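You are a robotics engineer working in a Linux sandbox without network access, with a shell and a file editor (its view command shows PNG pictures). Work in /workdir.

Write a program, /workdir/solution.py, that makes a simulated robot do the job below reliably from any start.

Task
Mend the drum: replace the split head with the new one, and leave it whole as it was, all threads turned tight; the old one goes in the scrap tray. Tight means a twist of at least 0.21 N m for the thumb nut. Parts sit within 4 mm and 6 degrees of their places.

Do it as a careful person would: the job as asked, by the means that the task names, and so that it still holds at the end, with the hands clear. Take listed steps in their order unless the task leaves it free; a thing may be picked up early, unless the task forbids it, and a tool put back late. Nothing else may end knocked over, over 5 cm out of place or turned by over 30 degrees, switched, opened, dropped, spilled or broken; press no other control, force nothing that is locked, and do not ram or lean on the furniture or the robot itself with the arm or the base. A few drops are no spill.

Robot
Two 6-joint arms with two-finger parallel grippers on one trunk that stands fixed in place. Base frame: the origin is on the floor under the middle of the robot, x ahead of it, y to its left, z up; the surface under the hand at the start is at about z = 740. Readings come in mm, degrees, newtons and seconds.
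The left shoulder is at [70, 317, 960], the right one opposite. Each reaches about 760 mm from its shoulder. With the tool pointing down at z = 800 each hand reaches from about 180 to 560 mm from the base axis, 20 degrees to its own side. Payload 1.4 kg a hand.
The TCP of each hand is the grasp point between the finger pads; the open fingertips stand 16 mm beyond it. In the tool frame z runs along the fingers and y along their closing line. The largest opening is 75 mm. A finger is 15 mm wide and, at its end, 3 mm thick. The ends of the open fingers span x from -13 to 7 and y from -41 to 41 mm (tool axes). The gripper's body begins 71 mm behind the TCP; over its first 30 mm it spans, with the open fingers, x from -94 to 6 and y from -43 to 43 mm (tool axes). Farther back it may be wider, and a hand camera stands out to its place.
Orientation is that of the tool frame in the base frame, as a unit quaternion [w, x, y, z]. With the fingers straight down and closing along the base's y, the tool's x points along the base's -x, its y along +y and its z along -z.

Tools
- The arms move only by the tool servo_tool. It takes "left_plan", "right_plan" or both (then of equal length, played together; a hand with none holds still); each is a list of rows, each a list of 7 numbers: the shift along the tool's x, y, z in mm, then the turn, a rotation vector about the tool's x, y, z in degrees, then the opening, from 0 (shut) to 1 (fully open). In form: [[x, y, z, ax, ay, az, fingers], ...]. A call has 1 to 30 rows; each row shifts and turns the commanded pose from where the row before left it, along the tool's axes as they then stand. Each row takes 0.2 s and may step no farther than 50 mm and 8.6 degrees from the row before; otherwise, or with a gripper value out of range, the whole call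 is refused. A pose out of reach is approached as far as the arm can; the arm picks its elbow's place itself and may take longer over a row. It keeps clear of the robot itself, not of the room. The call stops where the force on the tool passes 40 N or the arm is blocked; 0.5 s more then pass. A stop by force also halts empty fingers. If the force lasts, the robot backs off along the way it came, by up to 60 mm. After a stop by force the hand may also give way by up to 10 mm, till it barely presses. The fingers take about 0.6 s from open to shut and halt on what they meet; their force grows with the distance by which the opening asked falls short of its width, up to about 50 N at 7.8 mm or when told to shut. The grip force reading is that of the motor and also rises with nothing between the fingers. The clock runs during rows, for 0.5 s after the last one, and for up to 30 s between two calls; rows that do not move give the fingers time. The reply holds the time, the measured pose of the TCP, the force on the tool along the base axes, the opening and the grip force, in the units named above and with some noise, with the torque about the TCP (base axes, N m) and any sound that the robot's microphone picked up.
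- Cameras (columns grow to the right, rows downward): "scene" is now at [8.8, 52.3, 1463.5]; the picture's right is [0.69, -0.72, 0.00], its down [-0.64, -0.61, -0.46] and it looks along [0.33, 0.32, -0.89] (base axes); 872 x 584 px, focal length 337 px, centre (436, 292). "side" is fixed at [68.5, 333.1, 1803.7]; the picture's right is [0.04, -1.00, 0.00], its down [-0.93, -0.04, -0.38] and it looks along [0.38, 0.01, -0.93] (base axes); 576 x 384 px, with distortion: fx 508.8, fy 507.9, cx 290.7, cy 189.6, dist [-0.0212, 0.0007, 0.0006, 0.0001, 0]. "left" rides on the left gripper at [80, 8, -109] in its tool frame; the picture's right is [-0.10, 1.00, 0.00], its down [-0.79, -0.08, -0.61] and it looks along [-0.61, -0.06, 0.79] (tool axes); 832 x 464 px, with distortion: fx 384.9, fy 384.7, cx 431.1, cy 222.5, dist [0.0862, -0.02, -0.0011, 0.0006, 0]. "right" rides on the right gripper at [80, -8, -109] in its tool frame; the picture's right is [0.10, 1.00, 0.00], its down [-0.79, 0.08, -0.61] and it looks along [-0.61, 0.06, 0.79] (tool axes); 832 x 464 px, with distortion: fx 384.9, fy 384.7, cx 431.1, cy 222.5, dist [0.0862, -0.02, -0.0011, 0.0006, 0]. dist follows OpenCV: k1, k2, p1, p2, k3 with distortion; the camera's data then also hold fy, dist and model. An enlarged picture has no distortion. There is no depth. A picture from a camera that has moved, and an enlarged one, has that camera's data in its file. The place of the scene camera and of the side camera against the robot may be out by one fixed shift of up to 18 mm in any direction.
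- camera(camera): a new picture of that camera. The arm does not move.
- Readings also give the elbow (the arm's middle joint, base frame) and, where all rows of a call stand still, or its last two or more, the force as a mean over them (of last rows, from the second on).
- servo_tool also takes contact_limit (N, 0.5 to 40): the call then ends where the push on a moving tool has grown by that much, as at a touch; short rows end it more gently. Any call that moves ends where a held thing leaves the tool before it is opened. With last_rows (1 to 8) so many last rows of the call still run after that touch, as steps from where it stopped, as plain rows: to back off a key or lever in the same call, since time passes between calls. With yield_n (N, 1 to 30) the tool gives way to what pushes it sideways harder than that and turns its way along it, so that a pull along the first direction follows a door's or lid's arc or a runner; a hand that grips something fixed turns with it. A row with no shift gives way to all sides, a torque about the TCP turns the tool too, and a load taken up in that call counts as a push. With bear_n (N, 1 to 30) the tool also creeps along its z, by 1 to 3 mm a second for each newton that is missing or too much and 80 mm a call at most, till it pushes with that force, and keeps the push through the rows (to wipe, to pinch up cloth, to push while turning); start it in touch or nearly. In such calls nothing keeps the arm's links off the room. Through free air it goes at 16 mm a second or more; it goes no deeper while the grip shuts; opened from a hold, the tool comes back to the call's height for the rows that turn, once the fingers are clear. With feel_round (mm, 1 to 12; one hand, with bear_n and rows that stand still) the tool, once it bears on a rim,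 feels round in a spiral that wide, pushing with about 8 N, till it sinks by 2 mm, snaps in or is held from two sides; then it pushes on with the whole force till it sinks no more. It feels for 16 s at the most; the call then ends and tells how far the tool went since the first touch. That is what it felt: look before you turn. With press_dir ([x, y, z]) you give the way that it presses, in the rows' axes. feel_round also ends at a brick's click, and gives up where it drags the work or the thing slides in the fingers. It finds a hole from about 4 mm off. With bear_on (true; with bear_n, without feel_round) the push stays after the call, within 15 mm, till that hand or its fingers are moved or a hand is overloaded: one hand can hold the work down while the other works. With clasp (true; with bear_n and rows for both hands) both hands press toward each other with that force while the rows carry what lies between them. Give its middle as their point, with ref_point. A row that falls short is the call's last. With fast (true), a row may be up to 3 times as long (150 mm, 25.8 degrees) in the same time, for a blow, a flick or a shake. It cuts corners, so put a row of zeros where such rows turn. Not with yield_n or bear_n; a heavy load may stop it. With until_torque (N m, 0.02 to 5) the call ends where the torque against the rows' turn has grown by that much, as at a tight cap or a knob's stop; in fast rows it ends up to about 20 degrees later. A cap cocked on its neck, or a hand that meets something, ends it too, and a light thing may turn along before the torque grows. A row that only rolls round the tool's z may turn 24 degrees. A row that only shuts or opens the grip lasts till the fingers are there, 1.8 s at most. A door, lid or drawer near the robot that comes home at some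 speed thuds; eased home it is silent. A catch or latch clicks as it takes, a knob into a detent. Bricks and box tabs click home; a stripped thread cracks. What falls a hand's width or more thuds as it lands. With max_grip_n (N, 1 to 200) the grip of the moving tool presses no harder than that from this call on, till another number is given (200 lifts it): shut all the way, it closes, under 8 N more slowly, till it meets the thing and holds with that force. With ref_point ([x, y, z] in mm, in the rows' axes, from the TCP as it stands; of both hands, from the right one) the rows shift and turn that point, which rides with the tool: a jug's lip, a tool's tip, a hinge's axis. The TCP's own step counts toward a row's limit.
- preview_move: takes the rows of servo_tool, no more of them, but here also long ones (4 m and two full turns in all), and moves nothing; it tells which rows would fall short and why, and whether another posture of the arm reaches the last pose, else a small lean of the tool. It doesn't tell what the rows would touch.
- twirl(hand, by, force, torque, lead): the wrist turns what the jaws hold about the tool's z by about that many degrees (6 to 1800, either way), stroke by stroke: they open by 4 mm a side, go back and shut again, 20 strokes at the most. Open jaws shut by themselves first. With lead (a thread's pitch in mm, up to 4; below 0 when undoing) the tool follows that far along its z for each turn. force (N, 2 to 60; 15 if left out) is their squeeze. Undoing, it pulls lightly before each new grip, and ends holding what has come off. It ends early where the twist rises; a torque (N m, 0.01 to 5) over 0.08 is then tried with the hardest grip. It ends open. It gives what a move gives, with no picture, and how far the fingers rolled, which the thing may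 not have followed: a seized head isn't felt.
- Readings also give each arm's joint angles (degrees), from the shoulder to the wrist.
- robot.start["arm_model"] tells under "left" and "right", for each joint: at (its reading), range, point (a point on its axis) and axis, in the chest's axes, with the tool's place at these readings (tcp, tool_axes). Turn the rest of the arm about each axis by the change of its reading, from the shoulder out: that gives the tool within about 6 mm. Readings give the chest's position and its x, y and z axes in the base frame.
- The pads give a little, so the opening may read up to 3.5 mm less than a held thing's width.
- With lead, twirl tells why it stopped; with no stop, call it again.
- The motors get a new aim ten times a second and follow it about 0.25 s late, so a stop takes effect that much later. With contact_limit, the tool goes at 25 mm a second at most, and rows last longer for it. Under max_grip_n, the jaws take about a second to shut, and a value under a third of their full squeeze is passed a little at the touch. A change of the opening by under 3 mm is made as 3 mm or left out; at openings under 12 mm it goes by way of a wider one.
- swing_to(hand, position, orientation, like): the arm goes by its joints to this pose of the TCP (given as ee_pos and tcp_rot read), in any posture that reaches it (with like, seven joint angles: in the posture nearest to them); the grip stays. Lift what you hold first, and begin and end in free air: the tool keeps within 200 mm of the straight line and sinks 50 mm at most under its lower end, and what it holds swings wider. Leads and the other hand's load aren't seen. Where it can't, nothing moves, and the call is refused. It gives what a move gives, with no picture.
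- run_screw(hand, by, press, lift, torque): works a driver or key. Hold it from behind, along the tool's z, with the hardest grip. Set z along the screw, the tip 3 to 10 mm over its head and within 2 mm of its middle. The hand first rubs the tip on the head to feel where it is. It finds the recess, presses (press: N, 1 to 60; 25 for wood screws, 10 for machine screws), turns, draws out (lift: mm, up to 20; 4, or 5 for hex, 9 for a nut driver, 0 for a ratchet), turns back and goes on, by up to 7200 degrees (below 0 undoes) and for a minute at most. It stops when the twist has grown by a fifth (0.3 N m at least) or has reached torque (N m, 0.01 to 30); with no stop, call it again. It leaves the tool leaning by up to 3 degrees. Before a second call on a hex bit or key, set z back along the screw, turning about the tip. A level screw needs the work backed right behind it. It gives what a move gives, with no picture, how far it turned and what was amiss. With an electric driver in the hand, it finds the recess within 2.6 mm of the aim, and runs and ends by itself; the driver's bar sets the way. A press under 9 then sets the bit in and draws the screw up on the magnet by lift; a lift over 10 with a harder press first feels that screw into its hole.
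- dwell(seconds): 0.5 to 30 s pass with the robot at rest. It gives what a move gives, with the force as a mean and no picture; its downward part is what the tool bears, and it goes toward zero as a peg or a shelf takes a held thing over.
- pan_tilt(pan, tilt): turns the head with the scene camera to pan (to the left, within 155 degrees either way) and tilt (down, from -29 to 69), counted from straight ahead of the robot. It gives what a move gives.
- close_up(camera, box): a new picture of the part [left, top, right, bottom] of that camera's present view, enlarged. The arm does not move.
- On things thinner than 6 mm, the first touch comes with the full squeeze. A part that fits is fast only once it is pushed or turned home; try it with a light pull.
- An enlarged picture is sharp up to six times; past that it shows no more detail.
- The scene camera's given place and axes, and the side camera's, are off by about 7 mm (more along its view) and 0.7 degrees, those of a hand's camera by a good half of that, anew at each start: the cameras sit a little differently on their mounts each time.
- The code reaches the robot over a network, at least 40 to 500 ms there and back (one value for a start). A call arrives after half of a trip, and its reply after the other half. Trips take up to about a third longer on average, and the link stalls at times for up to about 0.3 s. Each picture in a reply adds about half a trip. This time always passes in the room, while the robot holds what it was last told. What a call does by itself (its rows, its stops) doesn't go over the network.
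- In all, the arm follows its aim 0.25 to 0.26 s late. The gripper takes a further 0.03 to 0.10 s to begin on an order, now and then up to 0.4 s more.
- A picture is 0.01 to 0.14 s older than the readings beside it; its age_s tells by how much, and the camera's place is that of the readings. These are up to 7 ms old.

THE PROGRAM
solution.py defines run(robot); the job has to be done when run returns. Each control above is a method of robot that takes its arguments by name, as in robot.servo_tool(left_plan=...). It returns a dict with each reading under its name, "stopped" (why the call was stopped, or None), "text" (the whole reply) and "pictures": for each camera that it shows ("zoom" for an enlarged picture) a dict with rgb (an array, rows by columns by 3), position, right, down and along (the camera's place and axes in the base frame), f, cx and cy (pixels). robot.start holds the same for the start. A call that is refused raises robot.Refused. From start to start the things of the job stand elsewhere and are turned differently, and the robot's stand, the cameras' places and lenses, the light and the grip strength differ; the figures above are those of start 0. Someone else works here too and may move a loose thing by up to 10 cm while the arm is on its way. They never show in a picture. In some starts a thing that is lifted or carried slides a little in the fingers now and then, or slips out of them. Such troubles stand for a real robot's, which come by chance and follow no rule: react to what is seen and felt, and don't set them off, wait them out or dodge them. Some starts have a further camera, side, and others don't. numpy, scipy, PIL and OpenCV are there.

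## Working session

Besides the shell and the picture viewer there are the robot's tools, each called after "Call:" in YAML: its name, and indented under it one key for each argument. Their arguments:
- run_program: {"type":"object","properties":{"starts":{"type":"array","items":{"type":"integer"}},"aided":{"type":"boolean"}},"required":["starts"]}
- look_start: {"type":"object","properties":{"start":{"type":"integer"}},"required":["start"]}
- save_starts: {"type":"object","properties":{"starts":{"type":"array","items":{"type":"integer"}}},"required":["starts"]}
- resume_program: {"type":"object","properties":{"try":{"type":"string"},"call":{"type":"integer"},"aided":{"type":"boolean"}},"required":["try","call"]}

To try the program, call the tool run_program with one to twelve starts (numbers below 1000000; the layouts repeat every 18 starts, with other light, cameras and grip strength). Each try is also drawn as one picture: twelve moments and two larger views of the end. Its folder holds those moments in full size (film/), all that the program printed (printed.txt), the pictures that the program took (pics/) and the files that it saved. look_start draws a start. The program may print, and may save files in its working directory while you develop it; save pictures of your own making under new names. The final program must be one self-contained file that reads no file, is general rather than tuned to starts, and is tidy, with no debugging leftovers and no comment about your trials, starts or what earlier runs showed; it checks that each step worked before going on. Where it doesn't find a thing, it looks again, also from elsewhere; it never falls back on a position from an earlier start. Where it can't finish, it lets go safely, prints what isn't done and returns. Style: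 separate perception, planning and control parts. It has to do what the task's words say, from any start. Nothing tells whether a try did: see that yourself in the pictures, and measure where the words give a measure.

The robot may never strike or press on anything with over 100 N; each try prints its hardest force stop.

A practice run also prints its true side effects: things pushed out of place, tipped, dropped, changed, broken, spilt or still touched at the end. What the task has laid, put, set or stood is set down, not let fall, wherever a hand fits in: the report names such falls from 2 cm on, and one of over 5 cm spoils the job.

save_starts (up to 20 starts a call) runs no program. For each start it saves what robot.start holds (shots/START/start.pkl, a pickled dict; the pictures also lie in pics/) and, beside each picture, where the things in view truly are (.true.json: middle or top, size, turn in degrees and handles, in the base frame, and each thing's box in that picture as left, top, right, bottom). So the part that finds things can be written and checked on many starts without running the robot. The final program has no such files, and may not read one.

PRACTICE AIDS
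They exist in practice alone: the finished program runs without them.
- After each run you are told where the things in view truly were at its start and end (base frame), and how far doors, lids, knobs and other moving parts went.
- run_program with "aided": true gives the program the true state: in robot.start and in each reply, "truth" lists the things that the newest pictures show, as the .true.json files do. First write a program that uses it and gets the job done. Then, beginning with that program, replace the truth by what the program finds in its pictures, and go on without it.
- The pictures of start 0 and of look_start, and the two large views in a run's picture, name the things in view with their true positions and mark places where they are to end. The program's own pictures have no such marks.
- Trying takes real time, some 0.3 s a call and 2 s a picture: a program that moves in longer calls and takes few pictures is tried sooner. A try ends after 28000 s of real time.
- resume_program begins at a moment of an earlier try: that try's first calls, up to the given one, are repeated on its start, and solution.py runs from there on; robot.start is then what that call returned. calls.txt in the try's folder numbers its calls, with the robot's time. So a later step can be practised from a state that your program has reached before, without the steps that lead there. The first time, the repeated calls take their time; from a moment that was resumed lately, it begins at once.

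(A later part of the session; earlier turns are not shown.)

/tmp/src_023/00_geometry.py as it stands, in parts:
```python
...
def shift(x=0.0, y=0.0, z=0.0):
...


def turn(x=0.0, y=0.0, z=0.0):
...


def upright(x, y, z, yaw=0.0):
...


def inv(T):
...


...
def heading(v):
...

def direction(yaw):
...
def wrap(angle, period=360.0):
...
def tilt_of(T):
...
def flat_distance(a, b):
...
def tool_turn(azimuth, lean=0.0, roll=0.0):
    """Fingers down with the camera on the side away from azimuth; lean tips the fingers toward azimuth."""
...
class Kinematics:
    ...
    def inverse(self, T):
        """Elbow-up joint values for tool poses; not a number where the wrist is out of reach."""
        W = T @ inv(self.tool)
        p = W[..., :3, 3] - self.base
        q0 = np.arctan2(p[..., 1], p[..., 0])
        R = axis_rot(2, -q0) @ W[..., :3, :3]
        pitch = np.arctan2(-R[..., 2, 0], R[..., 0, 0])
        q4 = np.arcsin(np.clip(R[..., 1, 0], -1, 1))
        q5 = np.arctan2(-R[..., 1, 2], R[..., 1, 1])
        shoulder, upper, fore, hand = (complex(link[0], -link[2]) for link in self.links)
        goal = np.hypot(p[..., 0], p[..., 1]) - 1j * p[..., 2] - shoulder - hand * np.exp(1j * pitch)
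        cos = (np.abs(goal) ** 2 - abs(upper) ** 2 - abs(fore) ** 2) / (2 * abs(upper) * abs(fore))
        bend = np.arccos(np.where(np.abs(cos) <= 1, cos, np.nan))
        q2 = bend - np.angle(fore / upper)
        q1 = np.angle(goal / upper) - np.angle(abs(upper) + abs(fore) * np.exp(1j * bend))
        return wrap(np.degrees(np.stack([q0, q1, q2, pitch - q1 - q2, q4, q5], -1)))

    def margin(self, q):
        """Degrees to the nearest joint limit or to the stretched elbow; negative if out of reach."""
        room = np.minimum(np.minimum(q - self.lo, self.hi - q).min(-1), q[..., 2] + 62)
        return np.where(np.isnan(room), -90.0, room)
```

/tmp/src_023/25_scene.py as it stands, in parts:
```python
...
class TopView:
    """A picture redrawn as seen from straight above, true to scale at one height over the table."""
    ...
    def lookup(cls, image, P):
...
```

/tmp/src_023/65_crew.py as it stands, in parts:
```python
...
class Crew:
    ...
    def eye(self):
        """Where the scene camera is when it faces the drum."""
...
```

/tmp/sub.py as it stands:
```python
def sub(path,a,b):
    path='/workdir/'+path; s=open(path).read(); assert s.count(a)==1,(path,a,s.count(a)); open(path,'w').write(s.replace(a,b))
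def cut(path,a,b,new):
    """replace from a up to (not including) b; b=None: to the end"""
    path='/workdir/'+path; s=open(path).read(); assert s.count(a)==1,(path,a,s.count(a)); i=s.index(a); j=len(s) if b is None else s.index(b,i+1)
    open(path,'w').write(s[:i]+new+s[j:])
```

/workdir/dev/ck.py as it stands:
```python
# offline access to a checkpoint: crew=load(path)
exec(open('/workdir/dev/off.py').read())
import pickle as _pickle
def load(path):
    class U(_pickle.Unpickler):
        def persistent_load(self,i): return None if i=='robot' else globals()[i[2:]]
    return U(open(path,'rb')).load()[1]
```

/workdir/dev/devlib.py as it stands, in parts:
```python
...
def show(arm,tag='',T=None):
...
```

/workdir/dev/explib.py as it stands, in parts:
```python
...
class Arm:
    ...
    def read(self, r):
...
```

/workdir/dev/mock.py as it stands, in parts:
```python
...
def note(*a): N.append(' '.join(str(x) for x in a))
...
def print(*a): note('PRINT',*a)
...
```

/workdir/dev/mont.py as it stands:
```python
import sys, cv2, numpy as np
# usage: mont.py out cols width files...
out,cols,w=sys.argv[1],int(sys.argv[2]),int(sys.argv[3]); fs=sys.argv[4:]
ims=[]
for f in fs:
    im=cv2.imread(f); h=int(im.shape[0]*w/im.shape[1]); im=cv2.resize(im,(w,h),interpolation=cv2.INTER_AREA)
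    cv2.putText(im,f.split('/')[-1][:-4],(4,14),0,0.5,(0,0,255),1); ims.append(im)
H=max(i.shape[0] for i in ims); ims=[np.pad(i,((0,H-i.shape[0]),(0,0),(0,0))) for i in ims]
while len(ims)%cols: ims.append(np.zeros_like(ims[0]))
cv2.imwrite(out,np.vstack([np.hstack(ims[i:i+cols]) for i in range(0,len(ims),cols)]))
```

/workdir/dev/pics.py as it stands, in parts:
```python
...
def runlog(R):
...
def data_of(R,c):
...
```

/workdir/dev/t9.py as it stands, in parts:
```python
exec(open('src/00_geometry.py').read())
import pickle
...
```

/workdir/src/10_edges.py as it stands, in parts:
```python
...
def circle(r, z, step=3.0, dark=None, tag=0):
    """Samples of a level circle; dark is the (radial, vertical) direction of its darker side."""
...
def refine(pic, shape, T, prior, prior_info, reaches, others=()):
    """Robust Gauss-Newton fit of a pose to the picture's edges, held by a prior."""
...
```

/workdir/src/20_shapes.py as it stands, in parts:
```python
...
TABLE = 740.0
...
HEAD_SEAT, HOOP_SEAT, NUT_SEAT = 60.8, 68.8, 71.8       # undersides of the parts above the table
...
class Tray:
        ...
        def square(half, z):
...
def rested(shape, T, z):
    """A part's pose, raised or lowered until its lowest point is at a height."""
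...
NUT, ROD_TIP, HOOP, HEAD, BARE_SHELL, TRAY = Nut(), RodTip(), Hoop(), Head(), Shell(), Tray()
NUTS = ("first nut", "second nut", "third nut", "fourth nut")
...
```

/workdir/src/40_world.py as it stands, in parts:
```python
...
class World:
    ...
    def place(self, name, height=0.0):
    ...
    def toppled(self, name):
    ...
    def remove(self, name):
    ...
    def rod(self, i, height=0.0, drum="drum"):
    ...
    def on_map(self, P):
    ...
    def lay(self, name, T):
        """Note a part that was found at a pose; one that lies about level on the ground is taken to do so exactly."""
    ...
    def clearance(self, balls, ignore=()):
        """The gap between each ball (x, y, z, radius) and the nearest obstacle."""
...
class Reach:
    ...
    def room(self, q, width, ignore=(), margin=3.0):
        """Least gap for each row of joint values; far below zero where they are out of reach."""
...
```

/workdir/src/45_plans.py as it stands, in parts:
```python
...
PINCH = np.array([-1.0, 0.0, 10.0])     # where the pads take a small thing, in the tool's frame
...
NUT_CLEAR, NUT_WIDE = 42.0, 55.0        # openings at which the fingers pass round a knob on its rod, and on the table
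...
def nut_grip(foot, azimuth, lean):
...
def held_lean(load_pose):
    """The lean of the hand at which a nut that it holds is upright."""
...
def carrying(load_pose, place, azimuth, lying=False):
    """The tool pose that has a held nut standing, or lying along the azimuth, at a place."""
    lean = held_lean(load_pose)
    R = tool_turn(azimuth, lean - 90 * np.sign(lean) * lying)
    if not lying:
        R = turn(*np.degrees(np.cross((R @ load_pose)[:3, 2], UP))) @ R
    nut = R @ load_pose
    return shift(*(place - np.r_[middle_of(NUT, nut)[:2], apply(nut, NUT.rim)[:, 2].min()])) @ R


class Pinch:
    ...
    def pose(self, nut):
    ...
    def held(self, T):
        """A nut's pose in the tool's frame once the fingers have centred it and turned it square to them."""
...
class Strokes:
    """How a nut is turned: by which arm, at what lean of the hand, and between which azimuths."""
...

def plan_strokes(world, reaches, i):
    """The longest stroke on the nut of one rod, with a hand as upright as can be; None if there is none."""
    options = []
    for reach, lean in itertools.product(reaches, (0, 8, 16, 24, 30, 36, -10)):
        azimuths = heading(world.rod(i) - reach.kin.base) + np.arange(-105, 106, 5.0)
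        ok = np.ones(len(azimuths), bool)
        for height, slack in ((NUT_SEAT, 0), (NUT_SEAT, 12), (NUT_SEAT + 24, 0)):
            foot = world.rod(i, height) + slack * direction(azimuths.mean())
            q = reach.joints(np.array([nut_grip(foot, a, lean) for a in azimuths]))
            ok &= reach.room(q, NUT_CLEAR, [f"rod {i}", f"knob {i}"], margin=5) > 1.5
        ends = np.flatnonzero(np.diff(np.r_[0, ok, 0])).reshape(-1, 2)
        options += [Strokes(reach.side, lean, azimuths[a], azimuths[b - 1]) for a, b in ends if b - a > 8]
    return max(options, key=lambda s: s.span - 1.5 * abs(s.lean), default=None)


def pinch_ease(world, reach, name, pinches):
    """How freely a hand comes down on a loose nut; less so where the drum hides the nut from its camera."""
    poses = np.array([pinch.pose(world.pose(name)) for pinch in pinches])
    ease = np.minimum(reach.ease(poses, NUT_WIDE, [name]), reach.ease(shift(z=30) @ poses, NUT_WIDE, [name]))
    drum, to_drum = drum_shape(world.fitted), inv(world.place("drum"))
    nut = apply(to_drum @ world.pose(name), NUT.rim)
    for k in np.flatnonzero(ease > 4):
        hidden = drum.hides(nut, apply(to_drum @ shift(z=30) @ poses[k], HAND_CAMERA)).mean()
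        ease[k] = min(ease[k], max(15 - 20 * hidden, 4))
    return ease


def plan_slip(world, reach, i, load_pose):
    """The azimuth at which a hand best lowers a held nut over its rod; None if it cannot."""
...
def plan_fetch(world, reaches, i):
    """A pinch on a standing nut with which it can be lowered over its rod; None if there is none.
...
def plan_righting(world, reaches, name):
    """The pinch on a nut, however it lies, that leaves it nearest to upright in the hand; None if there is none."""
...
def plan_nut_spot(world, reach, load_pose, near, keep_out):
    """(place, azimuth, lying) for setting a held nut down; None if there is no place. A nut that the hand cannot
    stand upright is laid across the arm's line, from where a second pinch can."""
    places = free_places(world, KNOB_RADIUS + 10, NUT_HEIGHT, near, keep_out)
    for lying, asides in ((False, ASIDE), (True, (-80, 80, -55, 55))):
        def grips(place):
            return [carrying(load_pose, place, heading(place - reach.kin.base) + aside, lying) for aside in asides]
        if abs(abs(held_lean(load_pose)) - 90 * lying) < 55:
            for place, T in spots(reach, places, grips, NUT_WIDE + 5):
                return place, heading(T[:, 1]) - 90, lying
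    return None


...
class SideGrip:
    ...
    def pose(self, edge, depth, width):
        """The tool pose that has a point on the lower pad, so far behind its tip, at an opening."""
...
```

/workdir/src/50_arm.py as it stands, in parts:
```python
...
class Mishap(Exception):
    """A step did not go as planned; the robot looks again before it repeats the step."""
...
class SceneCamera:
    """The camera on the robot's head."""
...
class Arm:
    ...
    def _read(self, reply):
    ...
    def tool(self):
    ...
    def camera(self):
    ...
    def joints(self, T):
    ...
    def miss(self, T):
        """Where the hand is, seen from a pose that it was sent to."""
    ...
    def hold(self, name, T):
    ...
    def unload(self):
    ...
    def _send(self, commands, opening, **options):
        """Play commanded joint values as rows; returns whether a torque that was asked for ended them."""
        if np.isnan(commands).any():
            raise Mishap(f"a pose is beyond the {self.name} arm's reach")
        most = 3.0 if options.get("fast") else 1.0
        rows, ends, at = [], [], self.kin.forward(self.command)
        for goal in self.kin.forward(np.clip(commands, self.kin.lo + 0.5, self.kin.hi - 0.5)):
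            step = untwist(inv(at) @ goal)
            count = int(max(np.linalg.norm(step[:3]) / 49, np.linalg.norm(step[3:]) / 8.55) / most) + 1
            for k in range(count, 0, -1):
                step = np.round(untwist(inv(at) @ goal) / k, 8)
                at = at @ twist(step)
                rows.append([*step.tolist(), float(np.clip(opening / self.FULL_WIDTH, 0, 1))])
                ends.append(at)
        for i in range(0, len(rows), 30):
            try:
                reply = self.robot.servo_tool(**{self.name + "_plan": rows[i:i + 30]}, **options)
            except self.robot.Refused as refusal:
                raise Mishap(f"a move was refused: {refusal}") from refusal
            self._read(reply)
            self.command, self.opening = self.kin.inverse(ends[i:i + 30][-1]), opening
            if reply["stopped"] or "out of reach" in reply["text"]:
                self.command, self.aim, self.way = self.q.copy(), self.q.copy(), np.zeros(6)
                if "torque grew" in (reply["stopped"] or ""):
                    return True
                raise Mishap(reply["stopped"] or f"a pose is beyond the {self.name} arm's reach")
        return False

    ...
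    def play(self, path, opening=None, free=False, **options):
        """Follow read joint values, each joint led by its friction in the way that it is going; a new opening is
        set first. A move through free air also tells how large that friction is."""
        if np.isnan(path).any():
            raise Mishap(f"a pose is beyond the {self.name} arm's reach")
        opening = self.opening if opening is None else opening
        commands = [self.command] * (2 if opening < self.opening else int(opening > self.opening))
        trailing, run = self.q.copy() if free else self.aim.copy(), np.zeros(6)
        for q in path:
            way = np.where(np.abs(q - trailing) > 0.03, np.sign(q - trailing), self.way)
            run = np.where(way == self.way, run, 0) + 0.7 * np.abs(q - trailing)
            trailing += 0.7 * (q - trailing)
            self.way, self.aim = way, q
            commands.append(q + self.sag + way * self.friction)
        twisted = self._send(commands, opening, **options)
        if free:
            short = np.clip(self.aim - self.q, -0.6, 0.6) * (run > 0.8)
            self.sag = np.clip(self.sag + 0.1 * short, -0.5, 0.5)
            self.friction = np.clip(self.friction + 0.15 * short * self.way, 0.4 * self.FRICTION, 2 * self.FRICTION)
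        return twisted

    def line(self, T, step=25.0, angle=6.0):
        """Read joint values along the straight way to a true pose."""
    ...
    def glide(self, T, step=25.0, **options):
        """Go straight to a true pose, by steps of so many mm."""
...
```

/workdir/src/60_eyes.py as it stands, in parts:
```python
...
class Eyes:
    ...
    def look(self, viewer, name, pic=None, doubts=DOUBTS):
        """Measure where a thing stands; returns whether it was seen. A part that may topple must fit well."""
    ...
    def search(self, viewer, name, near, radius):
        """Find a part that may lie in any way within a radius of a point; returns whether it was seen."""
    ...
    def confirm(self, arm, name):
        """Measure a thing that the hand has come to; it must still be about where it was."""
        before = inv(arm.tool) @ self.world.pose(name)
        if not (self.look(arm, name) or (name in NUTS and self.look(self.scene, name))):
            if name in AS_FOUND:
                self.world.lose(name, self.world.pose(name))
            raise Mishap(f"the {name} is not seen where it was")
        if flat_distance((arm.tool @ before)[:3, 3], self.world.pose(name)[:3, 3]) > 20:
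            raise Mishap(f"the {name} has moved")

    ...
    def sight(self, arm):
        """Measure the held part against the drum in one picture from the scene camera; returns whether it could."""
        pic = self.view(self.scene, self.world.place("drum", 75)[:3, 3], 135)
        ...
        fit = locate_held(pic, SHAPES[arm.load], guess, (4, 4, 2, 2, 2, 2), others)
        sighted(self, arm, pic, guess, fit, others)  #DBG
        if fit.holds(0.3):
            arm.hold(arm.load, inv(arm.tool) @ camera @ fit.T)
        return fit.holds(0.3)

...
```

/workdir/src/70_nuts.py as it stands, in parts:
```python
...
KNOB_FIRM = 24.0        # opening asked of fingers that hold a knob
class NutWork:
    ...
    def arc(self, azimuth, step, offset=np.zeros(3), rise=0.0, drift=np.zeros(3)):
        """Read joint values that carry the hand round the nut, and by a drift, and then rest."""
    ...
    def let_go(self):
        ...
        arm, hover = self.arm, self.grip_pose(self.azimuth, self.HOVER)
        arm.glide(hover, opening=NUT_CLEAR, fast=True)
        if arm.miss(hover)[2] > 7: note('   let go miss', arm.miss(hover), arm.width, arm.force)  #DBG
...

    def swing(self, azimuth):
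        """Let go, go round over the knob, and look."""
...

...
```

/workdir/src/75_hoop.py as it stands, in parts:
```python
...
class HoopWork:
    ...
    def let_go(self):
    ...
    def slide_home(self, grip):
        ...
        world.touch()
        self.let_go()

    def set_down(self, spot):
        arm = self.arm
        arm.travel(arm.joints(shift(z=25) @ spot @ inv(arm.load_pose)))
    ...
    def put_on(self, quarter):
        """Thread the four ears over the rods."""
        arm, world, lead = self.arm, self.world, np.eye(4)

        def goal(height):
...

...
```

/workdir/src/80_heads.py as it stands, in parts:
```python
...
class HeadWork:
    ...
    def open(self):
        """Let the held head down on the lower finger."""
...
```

```bash
cd /workdir && python3 - <<'EOF'
exec(open('/tmp/sub.py').read())
# --- kinematics never give NaN
sub('src/00_geometry.py','"""Elbow-up joint values for tool poses; not a number where the wrist is out of reach."""','"""Elbow-up joint values for tool poses; the arm is stretched toward those that are out of reach."""')
sub('src/00_geometry.py','np.arccos(np.where(np.abs(cos) <= 1, cos, np.nan))','np.arccos(np.clip(cos, -1, 1))')
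cut('src/00_geometry.py','        room = np.minimum(np.minimum(q - self.lo',None,'        return np.minimum(np.minimum(q - self.lo, self.hi - q).min(-1), q[..., 2] + 62)\n')
sub('src/50_arm.py','''        if np.isnan(commands).any():
            raise Mishap(f"a pose is beyond the {self.name} arm's reach")
        most''','        most')
sub('src/50_arm.py','        if np.isnan(path).any():\n','        if self.kin.margin(np.array(path)).min() < min(self.kin.margin(self.aim) - 1, -8):\n')
# --- strokes with reach to spare
cut('src/45_plans.py','def plan_strokes(','def pinch_ease(','''def plan_strokes(world, reaches, i):
    """The longest stroke on the nut of one rod, with a hand as upright as can be and with reach to spare for a drum
    that creeps away; None if there is none."""
    options = []
    for reach, lean in itertools.product(reaches, (0, 8, 16, 24, 30, 36, -10)):
        azimuths = heading(world.rod(i) - reach.kin.base) + np.arange(-105, 106, 5.0)
        poses = np.array([[nut_grip(world.rod(i, NUT_SEAT + rise), a, lean) for a in azimuths] for rise in (0, 24)])
        clear = (reach.room(reach.joints(poses), NUT_CLEAR, [f"rod {i}", f"knob {i}"], margin=5) > 1.5).all(0)
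        for spare in (0, 12, 24):
            clear &= (reach.kin.margin(reach.joints(shift(*(spare * direction(azimuths.mean()))) @ poses)) > 5).all(0)
            ends = np.flatnonzero(np.diff(np.r_[0, clear, 0])).reshape(-1, 2)
            options += [(5 * (b - a) - 1.5 * abs(lean) + 2.5 * spare, Strokes(reach.side, lean, azimuths[a], azimuths[b - 1]))
                        for a, b in ends if b - a > 8]
    return max(options, key=lambda option: option[0])[1] if options else None


''')
# --- laying an upturned nut down
sub('src/45_plans.py','    R = tool_turn(azimuth, lean - 90 * np.sign(lean) * lying)\n','    R = tool_turn(azimuth, max(lean - 90 * np.sign(lean), -28) if lying else lean)\n')
sub('src/45_plans.py','(True, (-80, 80, -55, 55))','(True, (-80, 80, -55, 55, -105, 105))')
# --- letting go
cut('src/70_nuts.py','        arm.glide(hover, opening=NUT_CLEAR, fast=True)','    def swing(','''        for more in (0, 7):
            arm.glide(shift(z=more) @ hover, opening=NUT_CLEAR, fast=True)
            if arm.miss(hover)[2] < 9:
                return
            note('   let go miss', arm.miss(hover), arm.width, arm.force)  #DBG
        arm.play(self.arc(self.entry, 6, rise=self.HOVER), KNOB_FIRM + 8)
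        raise Mishap(f"the fingers did not come free of the {self.name}")

''')
sub('src/60_eyes.py','(self.look(arm, name) or (name in NUTS and self.look(self.scene, name)))','(self.look(arm, name) or self.look(self.scene, name))')
# --- the held hoop's turn
open('/workdir/src/10_edges.py','a').write('''

def best_spin(pic, shape, fit, sigma, others=()):
    """The best of a fit and of those that start from it with a turn about the shape's axis, which only small parts show."""
    starts = [fit.T @ turn(z=spin) for spin in np.arange(-10, 11, 2.5)]
    fits = [refine(pic, shape, T, T, np.diag(1 / np.square(sigma)), (6, 4, 3, 3), others) for T in starts]
    return max([fit, *fits], key=lambda fit: fit.evidence)
''')
sub('src/60_eyes.py','''        sighted(self, arm, pic, guess, fit, others)  #DBG
''','''        if arm.load == "hoop":
            fit = best_spin(pic, HOOP, fit, (2, 2, 1, 1, 1, 2), others)
        sighted(self, arm, pic, guess, fit, others)  #DBG
''')
EOF
cat > /tmp/sp.py <<'EOF'
exec(open('/workdir/dev/pics.py').read())
import pickle as _pickle,re
def load(path):
    class U(_pickle.Unpickler):
        def persistent_load(self,i): return None if i=='robot' else globals()[i[2:]]
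    return U(open(path,'rb')).load()[1]
def seen(*a): pass
class Logged: count=0
class Fake:
    def close_up(s,**k): return {'pictures':{'zoom':s.d}}
SceneCamera.face=lambda *a: None
_bs=best_spin
def best_spin(pic,shape,fit,sigma,others=()):
    global OLD; OLD=fit; return _bs(pic,shape,fit,sigma,others)
def sighted(eyes,arm,pic,guess,fit,others):
    global RES
    W=eyes.world; B=inv(W.place('drum'))@W.estimator.camera(eyes.scene); RES=[(B@f.T,f) for f in (OLD,fit)]
rng=np.random.default_rng(0)
for R in sys.argv[1:]:
    L,_=runlog(R); lines=[l for l in open(R+'/notes.txt') if l.startswith(' sight hoop')]
    if not lines or not os.path.exists(R+'/ck_5.pkl'): continue
    out=[]
    for l in lines[::max(len(lines)//3,1)][:3]:
        c=int(l.split('#')[1].split()[0]); rel=np.array(re.search(r'rel \[(.*?)\]',l)[1].split(),float); yaw=float(re.search(r'yaw (\S+)',l)[1])
        tr_=re.findall(r'true \[.*?\] (\S+)',l)
        if len(tr_)<2: continue
        true=wrap(float(tr_[0])-float(tr_[1]),90)
        for dy in (-6,-3.5,0,3.5,6):
            crew=load(R+'/ck_5.pkl'); f=Fake(); f.d=data_of(R,c); crew.scene.robot=f; W=crew.world
            last=next(L[k][2] for k in range(c,0,-1) if 'left_ee_pos' in L[k][2])
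            for a in crew.arms.values(): a._read(last)
            arm=min(crew.arms.values(),key=lambda a:flat_distance(a.tool[:3,3],W.place('drum')[:3,3]))
            W.remove('hoop'); arm.hold('hoop',inv(arm.tool)@upright(*(W.place('drum')[:3,3]+rel),heading(W.place('drum')[:,0])+round(yaw/90)*90+true+dy))
            crew.eyes.sight(arm)
            out.append([wrap(heading(T[:,0])-true,90) for T,_ in RES]+[RES[1][1].evidence/RES[0][1].evidence])
    o=np.array(out)
    if len(o): print(R[5:],'old',o[:,0].round().astype(int),'new',o[:,1].round(1),flush=True)
EOF
export OMP_NUM_THREADS=1 OPENBLAS_NUM_THREADS=1; (python3 /tmp/sp.py runs/025_start{36,38,39,44,47,55} > /tmp/a.txt 2>&1 & python3 /tmp/sp.py runs/025_start{58,59,63,66,67} > /tmp/b.txt 2>&1; wait); cat /tmp/a.txt /tmp/b.txt | cut -c1-250
```

```text
025_start36 old [-6 -4  0  3  4 -5 -4  0  3  7 -5 -2 -1  4  6] new [-0.2 -0.2 -0.3 -0.3 -0.3 -0.5 -0.5 -0.5 -0.4 -0.5 -0.7 -0.6 -0.7 -0.7 -0.6]
025_start38 old [-6 -3  2  2  6 -7 -3  1  1  6 -6 -3  2  2  5] new [1.7 1.7 1.7 1.7 1.7 1.  1.8 1.  1.1 1.  1.6 1.6 1.6 1.5 1.5]
025_start39 old [-6 -3  0  0  6 -6  0  0  0  6 -6  0  0  0  6] new [-0.  -0.   0.2  0.2  0.   0.2  0.2  0.2  0.2  0.2 -0.1 -0.1 -0.1 -0.1 -0.1]
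025_start44 old [-6  0  0  0  6 -6  0  0  0  5 -6  1  1  1  6] new [-0.1 -0.1 -0.1 -0.1 -0.1  0.4  0.4  0.4  0.5  0.4  0.7  0.7  0.6  0.7  0.6]
025_start47 old [-5  0  0  0  6 -5 -4  0  0  6 -5  0  0  0  5] new [-0.1 -0.1 -0.1 -0.1 -0.  -0.1 -0.1 -0.1 -0.1 -0.   0.   0.   0.1  0.1  0.1]
025_start55 old [-7 -3  1  1  5 -6 -4  0  0  5 -6 -3  0  0  6] new [ 0.8  1.   0.8  0.9  0.8  0.2  0.6  0.4  0.5  0.4 -0.  -0.  -0.  -0.  -0. ]
025_start58 old [-7 -3  1  4  6 -6 -3  0  4  7 -5 -3  0  3  5] new [ 0.7  0.7  0.7  0.5  0.7 -0.2 -0.2 -0.1 -0.  -0.1 -0.2 -0.2 -0.2 -0.2 -0.2]
025_start59 old [-4 -1  0  3  4 -6 -3 -1 -1  6 -5 -3 -1 -1  6] new [-0.4 -0.5 -0.5 -0.5 -0.5 -0.7 -0.7 -0.8 -0.8 -0.8 -0.6 -0.7 -0.7 -0.7 -0.7]
025_start63 old [-5 -1 -1  3  7 -5 -1 -1  4  6 -6 -1 -1  4  7] new [-0.7 -0.7 -0.7 -0.8 -0.7 -0.7 -0.7 -0.7 -0.7 -0.7 -0.5 -0.6 -0.6 -0.5 -0.6]
025_start66 old [-6  0  0  0  6 -6  0  0  0  5 -6  0  0  0  5] new [ 0.   0.   0.   0.   0.  -0.  -0.  -0.  -0.  -0.   0.1  0.1  0.1  0.1  0.1]
025_start67 old [-5  0  0  3  3 -5 -4  0  3  5 -5 -4  0  3  6] new [-0.3 -0.3 -0.3 -0.4 -0.4 -0.5 -0.6 -0.6 -0.6 -0.6 -0.2 -0.3 -0.2 -0.2 -0.2]
```

```bash
cd /workdir && python3 - <<'EOF'
exec(open('/tmp/sub.py').read())
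sub('src/75_hoop.py','''        """Thread the four ears over the rods."""
        arm, world, lead = self.arm, self.world, np.eye(4)
''','''        """Thread the four ears over the rods; where they rest on the tips, other turns of the hoop are tried too."""
        arm, world, lead = self.arm, self.world, np.eye(4)
        turns = itertools.cycle([quarter @ turn(z=yaw) for yaw in (0, 1.5, -1.5, 0)])
''')
sub('src/75_hoop.py','''                    self.let_go()
                    return
''','''                    self.let_go()
                    return
                quarter = next(turns)
''')
EOF
cat > /tmp/d66.py <<'EOF'
exec(open('/workdir/dev/ck.py').read())
rng=np.random.default_rng(1)
for run in ('66','36','38','58'):
  for trial in range(10):
    crew=load(f'/workdir/runs/025_start{run}/ck_6.pkl'); W=crew.world; i=trial%4; name=NUTS[i]
    for a in crew.arms.values(): a.reach.other_arm=np.zeros((0,4))
    old=W.pose(name)[:2,3]; W.remove(name)
    while True:
        xy=old+100*direction(rng.uniform(0,360))[:2] if trial or run!='66' else np.array([503,154.])
        b=np.array([[*xy,TABLE+15,15]])
        if W.clearance(b,['table'])[0]>8 and TopView.lookup(W.table,W.on_map(b[:,:3]))[0]>20: break
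    kind=(180,180,73,73,0)[trial%5]
    W.lay(name,rested(NUT,upright(*xy,0,rng.uniform(0,360))@turn(y=kind),TABLE))
    out=[]
    for step in range(5):
        p=(None if W.toppled(name) else plan_fetch(W,crew.reaches,i)) or plan_righting(W,crew.reaches,name)
        if p is None: out.append('NO PINCH'); break
        nut=W.pose(name); lp=p.held(inv(p.pose(nut))@nut)
        arm=crew.arms[p.side]; arm.hold(name,lp); W.remove(name)
        out.append(f'{p.side[0]} lean {p.lean} held {held_lean(lp):.0f}')
        if plan_slip(W,arm.reach,i,lp) is not None: out.append('ok'); break
        s=plan_nut_spot(W,arm.reach,lp,W.rod(i),())
        if s is None: out.append('NO SPOT'); break
        T=carrying(lp,*s)@lp; out.append(f'-> {s[0][:2].round()} tilt {tilt_of(T):.0f}')
        if s[2]: T=upright(*T[:2,3],0,heading(T[:,2]))@turn(y=73)
        W.lay(name,rested(NUT,T,TABLE)); arm.unload()
    else: out.append('LOOP')
    print(run,i,xy.round(),kind,'|',' '.join(out),flush=True)
EOF
python3 /tmp/d66.py 2>&1 | cut -c1-220
```

```text
66 0 [503. 154.] 180 | l lean 45 held -135 -> [544. 114.] tilt 107 l lean 3 held -70 -> [544. 114.] tilt 90 l lean 45 held -28 -> [496. 270.] tilt 0 l lean 24 held 24 ok
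66 1 [554. 134.] 180 | l lean 45 held -135 -> [496. 174.] tilt 107 l lean 6 held -67 -> [496. 174.] tilt 90 l lean -42 held 31 ok
66 2 [ 436. -130.] 73 | r lean 6 held -67 -> [ 400. -162.] tilt 90 r lean 36 held -37 -> [ 304. -450.] tilt 0 r lean 16 held 16 ok
66 3 [ 400. -179.] 73 | r lean -12 held 61 -> [ 304. -450.] tilt 89 r lean -42 held 31 ok
66 0 [559. -32.] 0 | r lean 32 held 32 ok
66 1 [525. 239.] 180 | l lean 45 held -135 -> [496. 174.] tilt 107 l lean 6 held -67 -> [496. 174.] tilt 90 l lean -42 held 31 ok
66 2 [ 438. -122.] 180 | r lean 42 held -138 -> [352. 126.] tilt 110 r lean 0 held -73 -> [ 400. -162.] tilt 90 r lean 36 held -37 -> [ 304. -450.] tilt 0 r lean 16 held 16 ok
66 3 [ 399. -174.] 73 | r lean 6 held -67 -> [ 460. -186.] tilt 90 r lean 33 held -40 -> [ 304. -450.] tilt 0 r lean 16 held 16 ok
66 0 [610. 153.] 73 | NO PINCH
66 1 [359. 154.] 0 | l lean 16 held 16 ok
36 0 [561. 207.] 180 | l lean 45 held -135 -> [556. 474.] tilt 107 l lean -3 held -76 -> [568. 402.] tilt 90 l lean 45 held -28 -> [424. 534.] tilt 0 l lean 16 held 16 ok
36 1 [614. 256.] 180 | NO PINCH
36 2 [299. 145.] 73 | r lean 15 held -58 -> [280. 162.] tilt 90 r lean 39 held -34 -> [280.  66.] tilt 0 l lean 16 held 16 ok
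36 3 [507. 302.] 73 | NO PINCH
36 0 [568. 209.] 0 | l lean 16 held 16 ok
36 1 [604. 280.] 180 | l lean 45 held -135 -> [340. 522.] tilt 107 l lean 6 held -67 -> [340. 522.] tilt 90 l lean -42 held 31 ok
36 2 [301. 144.] 180 | l lean -45 held 135 -> [340. 522.] tilt 90 l lean 9 held -64 -> [340. 522.] tilt 90 l lean -42 held 31 ok
36 3 [383. 145.] 73 | NO PINCH
36 0 [603. 387.] 73 | NO PINCH
36 1 [616. 247.] 0 | l lean 45 held 45 -> [340. 522.] tilt 0 l lean 16 held 16 ok
38 0 [647. 248.] 180 | NO PINCH
38 1 [581. 307.] 180 | l lean 45 held -135 -> [388. 222.] tilt 107 l lean -18 held 55 -> [388. 222.] tilt 83 l lean -42 held 31 ok
38 2 [503. 397.] 73 | NO PINCH
38 3 [537. -25.] 73 | NO PINCH
38 0 [636. 248.] 0 | NO PINCH
38 1 [636. 271.] 180 | l lean 45 held -135 -> [388. 222.] tilt 107 l lean -18 held 55 -> [388. 222.] tilt 83 l lean -42 held 31 ok
38 2 [487. 224.] 180 | l lean 45 held -135 -> [328. 150.] tilt 107 l lean -42 held 31 ok
38 3 [ 561. -189.] 73 | r lean 45 held -28 -> [436. -66.] tilt 0 r lean 16 held 16 ok
38 0 [681.  55.] 73 | NO PINCH
38 1 [590. 304.] 0 | l lean 36 held 36 ok
58 0 [570.   0.] 180 | r lean 42 held -138 -> [ 460. -282.] tilt 110 r lean 15 held -58 -> [ 556. -102.] tilt 90 r lean 45 held -28 -> [ 460. -282.] tilt 0 r lean 16 held 16 ok
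58 1 [489. 165.] 180 | l lean 45 held -135 -> [448. 138.] tilt 107 l lean 6 held -67 -> [448. 138.] tilt 90 l lean -42 held 31 ok
58 2 [248. -15.] 73 | r lean 21 held 94 -> [ 256. -126.] tilt 90 r lean 42 held -31 -> [ 256. -126.] tilt 0 l lean 16 held 16 ok
58 3 [ 568. -212.] 73 | NO PINCH
58 0 [ 592. -196.] 0 | r lean 39 held 39 -> [ 556. -102.] tilt 0 r lean 16 held 16 ok
58 1 [517. 162.] 180 | l lean 45 held -135 -> [448. 138.] tilt 107 l lean 6 held -67 -> [448. 138.] tilt 90 l lean -42 held 31 ok
58 2 [241. -17.] 180 | l lean 45 held -135 -> [436. 126.] tilt 107 l lean 6 held -67 -> [436. 126.] tilt 90 l lean -42 held 31 ok
58 3 [ 529. -114.] 73 | NO PINCH
58 0 [538.  -4.] 73 | NO PINCH
58 1 [565. 135.] 0 | l lean 16 held 16 ok
```

```bash
cd /workdir && for f in runs/0{18,19,20,23,24,25}_start*/notes.txt; do n=$(grep -c "^PICK.*tilt [1-9]" $f); m=$(grep "^MISHAP" $f | grep -i "moved\|not seen where\|not between" | sed 's/.*| the //' | cut -c1-32 | tr '\n' ';'); [ -n "$m" -o "$n" != 0 ] && echo "$(dirname $f | cut -c6-) toppled-picks $n $(grep '^PICK.*tilt [1-9]' $f | awk '{print $NF}' | tr '\n' ' ') $m"; done | cut -c1-250; ls -d runs/0{18,19,20,23,24,25}_start* | wc -l
```

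```text
019_start0 toppled-picks 0  third nut has moved;third nut is not seen where it w;third nut is not seen where it w;third nut is not seen where it w;third nut is not seen where it w;third nut is not seen where it w;
019_start1 toppled-picks 0  first nut is not seen where it w;first nut is not seen where it w;first nut is not seen where it w;first nut is not seen where it w;first nut is not seen where it w;first nut is not seen where it w;first nut is not seen wh
020_start2 toppled-picks 0  drum is not seen where it was;drum is not seen where it was;
020_start5 toppled-picks 0  old head is not between the fing;old head is not between the fing;first nut is not between the fin;first nut is not between the fin;first nut is not between the fin;first nut is not between the fin;first nut is not between
023_start38 toppled-picks 0  fourth nut is not between the fi;
023_start39 toppled-picks 0  hoop has moved;first nut is not seen where it w;first nut is not seen where it w;first nut is not seen where it w;first nut is not seen where it w;first nut is not seen where it w;first nut is not seen where it w;
023_start43 toppled-picks 0  second nut is not between the fi;
023_start50 toppled-picks 0  hoop is not seen where it was;drum is not seen where it was;drum is not seen where it was;drum is not seen where it was;drum is not seen where it was;drum is not seen where it was;drum is not seen where it was;drum is not
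025_start58 toppled-picks 0  hoop is not seen where it was;
025_start59 toppled-picks 0  new head is not seen where it wa;new head is not seen where it wa;new head is not seen where it wa;hoop is not seen where it was;
025_start66 toppled-picks 1 180  first nut is not seen where it w;
43
```

```bash
cd /workdir && cat dev/track.py; cat > /tmp/jumps.py <<'EOF'
# things that jump between consecutive truths while not near a gripper
import pickle,sys,glob,numpy as np
for R in sorted(glob.glob('/workdir/runs/02[345]_start*')+glob.glob('/workdir/runs/01[89]_start*')+glob.glob('/workdir/runs/020_start*')):
    try: L=pickle.load(open(R+'/log.pkl','rb'))
    except Exception: continue
    last={}; hands=[]; out=[]
    for c,(n,kw,r) in enumerate(L):
        for s in ('left','right'):
            if s+'_ee_pos' in r: hands.append((c,np.array(r[s+'_ee_pos'])))
        t=r.get('truth')
        if not t or not r.get('pictures'): continue
        t=t['things'] if isinstance(t,dict) else t
        for x in t:
            if 'centre' not in x or 'nut' in x['name']: continue
            p=np.array(x['centre'],float); k=x['name']
            if k in last and np.linalg.norm(p-last[k][1])>25:
                c0,p0=last[k]; near=min([np.linalg.norm(h-p0) for cc,h in hands if cc>=c0-1] or [999])
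                if near>125: out.append(f'#{c0}-{c} {k} {p0.round()}->{p.round()} tilt {x.get("tilt")}')
            last[k]=(c,p)
    if out: print(R[14:],' | '.join(out)[:300])
EOF
python3 /tmp/jumps.py
```

```text
# list changes in the true state of things over the calls of a run
import pickle,sys,numpy as np
L=pickle.load(open(sys.argv[1]+'/log.pkl','rb')); want=sys.argv[2]; lo=int(sys.argv[3]) if len(sys.argv)>3 else 0; hi=int(sys.argv[4]) if len(sys.argv)>4 else 9999
known=[]
for i,(n,kw,r) in enumerate(L):
    t=r.get('truth'); t=t['things'] if isinstance(t,dict) else t
    if not r.get('pictures'): continue
    for x in t or []:
        if want in x['name'] and 'centre' in x:
            c=np.array(x['centre'])
            if not any(np.linalg.norm(c-k)<4 and abs(x['tilt']-tl)<5 for k,tl in known):
                known.append((c,x['tilt']))
                if lo<=i<=hi: print(i,n,x['name'],c,x['yaw'],x['tilt'])
018_start0 #346-348 drum hoop [390. 344. 851.]->[369. 776. 763.] tilt 2
018_start1 #411-413 drum hoop [408.  17. 845.]->[ 442. -459.  760.] tilt 4
018_start12 #406-409 drum hoop [406.  -5. 848.]->[ 308. -567.  771.] tilt 2
018_start14 #407-410 drum hoop [425. -12. 848.]->[ 310. -557.  760.] tilt 4
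018_start17 #361-363 drum hoop [381. -95. 850.]->[ 394. -578.  757.] tilt 3
018_start29 #394-397 drum hoop [421.   1. 847.]->[ 483. -491.  771.] tilt 1
018_start5 #362-364 drum hoop [342. -71. 852.]->[ 513. -177.  769.] tilt 2
019_start0 #405-407 drum hoop [358. 766. 777.]->[391. 352. 862.] tilt 1
019_start1 #429-431 drum hoop [660. 324. 777.]->[422.  10. 859.] tilt 1
020_start1 #432-434 drum hoop [640. 337. 781.]->[391.  20. 859.] tilt 2
020_start2 #1062-1067 small drum shell [485.  84. 785.]->[ 192. -496.  933.] tilt 11 | #1083-1085 new head [347.  82. 836.]->[404. -73. 823.] tilt 13 | #1083-1085 small drum shell [348.  75. 811.]->[407. -68. 798.] tilt 13 | #1085-1087 new head [404. -73. 823.]->[316. 158. 809.] tilt 0 | #1085-1087 drum hoop [
020_start4 #422-424 drum hoop [ 383. -545.  782.]->[387. -37. 858.] tilt 3
020_start5 #492-494 drum hoop [484. 120. 790.]->[344. -65. 872.] tilt 0 | #668-677 split head [ 303. -377.  752.]->[ 283. -414.  752.] tilt 0 | #668-677 scrap tray [ 295. -348.  755.]->[ 266. -398.  755.] tilt 0
023_start50 #458-461 new head [648. 163. 779.]->[699. 391. 777.] tilt 17 | #444-461 head rest [648. 163. 762.]->[711. 351. 762.] tilt 0
```

```bash
cd /workdir && python3 dev/track.py runs/025_start66 nut 380 600 | cut -c1-120 | tail -22; awk '/CHECKPOINT 6/,0' runs/025_start66/notes.txt | grep -v "travel\|route\|core" | cut -c1-170 | head -24; grep -n "third nut" runs/019_start0/notes.txt | cut -c1-170 | sed -n 1,16p
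```

```text
389 camera thumb nut [417. -92. 835.] -106.0 0
410 close_up thumb nut [418. -93. 867.] -76.0 0
414 close_up thumb nut [ 496. -147.  778.] -97.0 1
419 camera thumb nut [ 495. -147.  758.] -98.0 0
536 camera thumb nut [503. 154. 758.] -152.0 180
563 close_up thumb nut [501. 155. 790.] -152.0 180
566 close_up thumb nut [498. 155. 828.] -152.0 179
569 close_up thumb nut [497. 156. 866.] -152.0 179
572 close_up thumb nut [496. 156. 890.] -152.0 179
575 close_up thumb nut [495. 157. 897.] -153.0 178
578 close_up thumb nut [492. 157. 903.] -153.0 178
CHECKPOINT 6 532 put the thumb nuts back t 970.0 real 2187
PICK first nut left -50 24 32.7 tilt 0
 look first nut l 0.4 # 536 sup 0.09 n 114 sur 1 d [-1.9  0.2 -0.2  0.1] est [556.7  68.2] -103.2 true [503, 154, 758] -152 180
 look first nut l 6 # 536 sup 0.13 n 110 sur 7 d [-16.8   0.7  -0.4   0.1] est [556.7  68.2] -103.2 true [503, 154, 758] -152 180
 look first nut s 0.4 # 537 sup 0.13 n 97 sur 0 d [-0.4 -0.1 -0.   0. ] est [556.7  68.2] -103.2 true [503, 154, 758] -152 180
 look first nut s 6 # 537 sup 0.19 n 98 sur 12 d [15.6 14.6  0.1 -0. ] est [556.7  68.2] -103.2 true [503, 154, 758] -152 180
MISHAP # 537 confirm < pick_up < fetch < fit_nuts | the first nut is not seen where it was
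 look drum s 0.4 # 543 sup 0.44 n 912 sur 1 d [ 1.4 -2.   0.5 -0.1] est [416.7   7.9] 1.4 
 look tray s 0.4 # 545 sup 0.62 n 201 sur 1 d [-0.1  0.4 -0.2 -0. ] est [ 241.  -247.6] 40.2 true [247, -248, 755] -139 0
 look second nut s 0.4 # 547 sup 0.69 n 98 sur 4 d [-1.9 -1.2  0.  -0. ] est [458.6 164.5] 64.3 true [458, 164, 758] -79 0
 look third nut s 0.4 # 549 sup 0.64 n 88 sur 0 d [ 0.8 -0.3  0.1  0. ] est [341.2 -98.4] 33.0 true [345, -99, 758] 159 0
 look fourth nut s 0.4 # 551 sup 0.72 n 102 sur 3 d [-0.3 -2.2 -0.2 -0. ] est [ 495.5 -148. ] -112.0 true [495, -147, 758] -98 0
 look old head s 0.4 # 553 sup 0.47 n 185 sur 0 d [ 0.2  0.   0.2 -0. ] est [ 236.5 -272.3] -0.0 true [240, -275, 752] -169 0
 fallen first nut # 555 sup 0.81 n 142 sur 0 est [500.9 152.3 764. ] tilt 180 toward 42 true [503, 154, 758] -152 180
 fallen first nut # 556 sup 0.80 n 142 sur 0 est [502.1 152.7 762.1] tilt 180 toward 61 true [503, 154, 758] -152 180
PICK first nut left -43 45 8.0 tilt 180
 fallen first nut # 559 sup 0.84 n 116 sur 1 est [503.6 153.3 758.7] tilt 178 toward -33 true [503, 154, 758] -152 180
   settle miss [ 1.54  2.   -0.75] lead [0 0 0]
 held first nut # 563 sup 0.71 n 76 moved [ 0.8  0.1 -0.8  0.2  0.8 -0. ] tilt 179.6 w 11.9 est [502.2 157.  791.2] true [501, 155, 790] -152 180
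MISHAP # 563 needed < set_down < fetch < fit_nuts | there is no place for the first nut
 look drum s 0.4 # 566 sup 0.43 n 914 sur 1 d [ 2.  -0.8  0.3 -0. ] est [417.    8.2] 1.4 true [418, 9, 783] -133 0
MISHAP # 566 needed < set_down < fetch < fit_nuts | there is no place for the first nut
 look drum s 0.4 # 569 sup 0.43 n 914 sur 1 d [ 1.4 -1.9  0.3 -0.1] est [417.5   9.2] 1.5 true [418, 9, 783] -133 0
MISHAP # 569 needed < set_down < fetch < fit_nuts | there is no place for the first nut
245: held third nut # 230 sup 0.63 n 51 moved [  1.2   1.3  -0.5  -0.1 -27.1   0.1] tilt 26.9 w 28.5 est [335.1 273.9 867.1] true [322, 280, 866] -116 2
250: held third nut # 233 sup 0.52 n 51 moved [ 0.3  0.  -0.5 -0.  -0.2 -0. ] tilt 1.5 w 28.5 est [375.4 210.  777.2] true [367, 221, 776] 142 26
252: look third nut l 0.4 # 238 sup 0.03 n 73 sur 1 d [-0.   2.6 -0.  -0.2] est [376.7 214.2] 119.3 true [364, 196, 762] -157 135
253: look third nut l 6 # 238 sup 0.33 n 50 sur 21 d [-24.2  17.9  -0.2  -0.1] est [376.7 214.2] 119.3 true [364, 196, 762] -157 135
254: look third nut l 40 # 238 sup 0.33 n 50 sur 1 d [-24.2  17.8  -0.1   0. ] est [376.7 214.2] 119.3 true [364, 196, 762] -157 135
255:MISHAP # 238 confirm < set_down < remove_nuts | the third nut has moved
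263: look third nut s 0.4 # 252 sup 0.24 n 88 sur 9 d [ 4.3 -2.   0.4  0.2] est [372.3 187. ] 119.3 true [364, 196, 762] -157 135
264: look third nut s 6 # 252 sup 0.29 n 88 sur 4 d [-5.2 10.5 -0.1 -0. ] est [372.3 187. ] 119.3 true [364, 196, 762] -157 135
265: look third nut s 40 # 252 sup 0.28 n 88 sur 0 d [-5.2 10.5 -0.   0. ] est [372.3 187. ] 119.3 true [364, 196, 762] -157 135
471: look third nut s 0.4 # 437 sup 0.27 n 88 sur 0 d [-0.1 -0.  -0.   0. ] est [366.2 177.8] 119.3 true [364, 196, 762] -157 135
472: look third nut s 6 # 437 sup 0.27 n 88 sur 0 d [-0.1 -0.  -0.   0. ] est [366.2 177.8] 119.3 true [364, 196, 762] -157 135
473: look third nut s 40 # 437 sup 0.27 n 88 sur 0 d [-0.1 -0.  -0.   0. ] est [366.2 177.8] 119.3 true [364, 196, 762] -157 135
499: look third nut s 0.4 # 472 sup 0.27 n 88 sur 0 d [-0.  0. -0.  0.] est [366.3 178.1] 119.3 true [364, 196, 762] -157 135
500: look third nut s 6 # 472 sup 0.27 n 88 sur 0 d [-0.   0.1 -0.   0. ] est [366.3 178.1] 119.3 true [364, 196, 762] -157 135
501: look third nut s 40 # 472 sup 0.27 n 88 sur 0 d [-0.   0.1 -0.   0. ] est [366.3 178.1] 119.3 true [364, 196, 762] -157 135
612: look third nut l 0.4 # 583 sup 0.08 n 83 sur 9 d [ 2.1 -3.5 -0.1  0.3] est [366.4 178.2] 119.3 true [364, 196, 762] -157 135
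```

```bash
cd /workdir && for s in 38 44 58; do echo "== $s"; grep -B5 -A6 "MISHAP.*\(hoop\|left the\|leaves\)" runs/025_start$s/notes.txt | grep -v "travel l\|travel r\|route\|core" | cut -c1-200 | head -24; done
```

```text
== 38
 look drum l 0.4 # 504 sup 0.36 n 426 sur 3 d [-1.5 -2.  -1.  -0.1] est [485.9  66.6] 1.8 true [488, 64, 783] -43 0
   settle miss [-0.33  0.84  0.24] lead [0 0 0]
   # 506 servo_tool ['stopped in row 13 (left hand): the held thing left the tool; the commanded pose is now the measured one']
MISHAP # 506 _send < play < glide < hoist < take < remove_hoop | stopped in row 13 (left hand): the held thing left the tool; the commanded pose is now the measured one
 look drum s 0.4 # 513 sup 0.45 n 580 sur 5 d [ 0.4  2.1 -1.4  1.8] est [484.7  66.7] 1.8 
 look tray s 0.4 # 515 sup 0.47 n 359 sur 2 d [-0.  -0.2 -0.6 -0. ] est [739.  -89.1] 48.0 
 look new head s 0.4 # 517 sup 0.57 n 344 sur 0 d [ 0.1 -0.1  0.4  0. ] est [404.2 407.2] -0.0 true [409, 398, 779] -10 0
== 44
 look hoop l 0.4 # 504 sup 0.55 n 302 sur 2 d [-1.4 -1.4  0.2 -0. ] est [660.5 334.2] 62.4 true [663, 328, 752] -73 0
   settle miss [ 0.34 -2.28 -2.01] lead [0 0 0]
   # 506 servo_tool ['stopped in row 14 (left hand): the held thing left the tool; the commanded pose is now the measured one']
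MISHAP # 506 _send < play < glide < hoist < take < take_hoop < fit_hoop | stopped in row 14 (left hand): the held thing left the tool; the commanded pose is now the measured one
   anchor moved [ 0.03 -0.04  0.85 -0.73  0.08  0.03]
 look drum s 0.4 # 512 sup 0.53 n 587 sur 3 d [-0.2 -0.5  1.2  0.6] est [415.2   9.5] 0.6 
 look tray s 0.4 # 514 sup 0.61 n 232 sur 0 d [-0.1  0.1 -0.   0.1] est [ 266.3 -302.1] 53.5 true [273, -304, 755] -126 0
== 58
 held hoop # 493 sup 0.41 n 149 moved [-4.  -0.1 -0.9  0.7  0.8 -1.4] tilt 1.2 w 2.8 est [655.  302.  789.6] true [648, 307, 787] -66 2
 look drum s 0.4 # 494 sup 0.57 n 583 sur 2 d [-0.6  0.3 -0.7 -0. ] est [387.2 -34.1] 6.6 true [383, -29, 783] -128 0
   # 496 servo_tool ['stopped in row 5 (left hand): the held thing left the tool; the commanded pose is now the measured one']
MISHAP # 496 _send < play < travel < put_on < fit_hoop | stopped in row 5 (left hand): the held thing left the tool; the commanded pose is now the measured one
   anchor moved [-0.01  0.11  0.16 -0.53 -0.05  0.08]
 look drum s 0.4 # 502 sup 0.57 n 583 sur 2 d [-0.7  0.2 -0.7 -0. ] est [387.2 -34.1] 6.7 
 look tray s 0.4 # 504 sup 0.54 n 209 sur 3 d [-0.1 -0.  -0.7 -0.2] est [ 263.8 -311. ] 18.9 true [262, -305, 755] -161 0
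--
  hoop take [(3, 'l'), (3, 'l'), (8, 'l')]
 look hoop l 0.4 # 519 sup 0.06 n 227 sur 10 d [ 1.9 10.6  0.1  1.2] est [640.5 295. ] -106.5 true [686, 300, 752] -61 0
 look hoop l 6 # 519 sup 0.19 n 246 sur 32 d [15.7 35.3  0.2  5.3] est [640.5 295. ] -106.5 true [686, 300, 752] -61 0
MISHAP # 519 confirm < enter < take < take_hoop < fit_hoop | the hoop is not seen where it was
 look drum s 0.4 # 526 sup 0.56 n 583 sur 1 d [-0.8  0.4 -0.6 -0. ] est [387.8 -34.3] 6.8 
 look tray s 0.4 # 528 sup 0.54 n 208 sur 2 d [ 0.   0.  -0.7 -0. ] est [ 264.3 -311.6] 18.9 true [262, -305, 755] -161 0
 look first nut s 0.4 # 530 sup 0.79 n 109 sur 0 d [-0.1 -0.3 -0.1  0. ] est [566.6 -99.4] -73.4 true [560, -94, 758] -122 0
```

```bash
cd /workdir && grep -h "spot" runs/025_start*/notes.txt | awk '{printf "%s %s %s; ", $2,$3,$4}' | cut -c1-1500; echo; cat > /tmp/map.py <<'EOF'
exec(open('/workdir/dev/ck.py').read())
ims=[]
for run in sys.argv[1:]:
    crew=load(f'/workdir/runs/025_start{run}/ck_6.pkl'); W=crew.world
    for a in crew.arms.values(): a.reach.other_arm=np.zeros((0,4))
    spots_=[W.pose(n)[:2,3] for n in NUTS]
    for n in NUTS: W.remove(n)
    img=np.full((420,900,3),255,np.uint8)
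    def px(x,y): return int(450-y/2),int(460-x/2)
    for x in range(180,800,40):
      for y in range(-700,800,40):
        b=np.array([[x,y,TABLE+15,15.]])
        if TopView.lookup(W.table,W.on_map(b[:,:3]))[0]<15: continue
        if W.clearance(b,['table'])[0]<8: cv2.circle(img,px(x,y),3,(0,0,0),-1); continue
        for h in range(0,360,45):
            W.lay(NUTS[0],rested(NUT,upright(x,y,0,h)@turn(y=73),TABLE))
            ok=plan_righting(W,crew.reaches,NUTS[0]) is not None
            u,v=px(x,y); d=direction(h); cv2.line(img,(u,v),(int(u-8*d[1]),int(v-8*d[0])),(0,160,0) if ok else (0,0,255),2)
            W.remove(NUTS[0])
    for s in spots_: cv2.circle(img,px(*s),7,(255,0,0),2)
    cv2.imwrite(f'/tmp/map{run}.png',img)
EOF
export OMP_NUM_THREADS=1 OPENBLAS_NUM_THREADS=1; time (python3 /tmp/map.py 66 58 & python3 /tmp/map.py 36 38; wait); python3 dev/mont.py view/a.png 2 900 /tmp/map{66,58,36,38}.png
```

```text
[544. 306. 740.]; [520. 234. 740.]; [364. 222. 740.]; [448. 222. 740.]; [640. 150. 740.]; [556. 210. 740.]; [544. 306. 740.]; [ 496. -114.; [484. 162. 740.]; [ 340. -102.; [544. 102. 740.]; [ 484. -186.; [484. 138. 740.]; [424. 186. 740.]; [ 316. -114.; [ 460. -174.; [604. 18. 740.]; [508. 150. 740.]; [ 340. -114.; [ 496. -150.; [ 424. -186.; [472. 150. 740.]; [280. -54. 740.]; [ 520. -138.; [ 568. -102.; [ 472. -198.; [496. 66. 740.]; [ 268. -114.; [ 436. -534.; [ 328. -606.; [412. 78. 740.]; [484. 18. 740.]; [508. 126. 740.]; [460. 174. 740.]; [316. -90. 740.]; [ 508. -150.; [556. 66. 740.]; [460. 162. 740.]; [ 340. -102.; [ 496. -150.; [ 328. -114.; [292. -54. 740.]; [604. 30. 740.]; [ 472. -186.; 

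real	1m40.826s
user	3m4.500s
sys	0m0.155s
```

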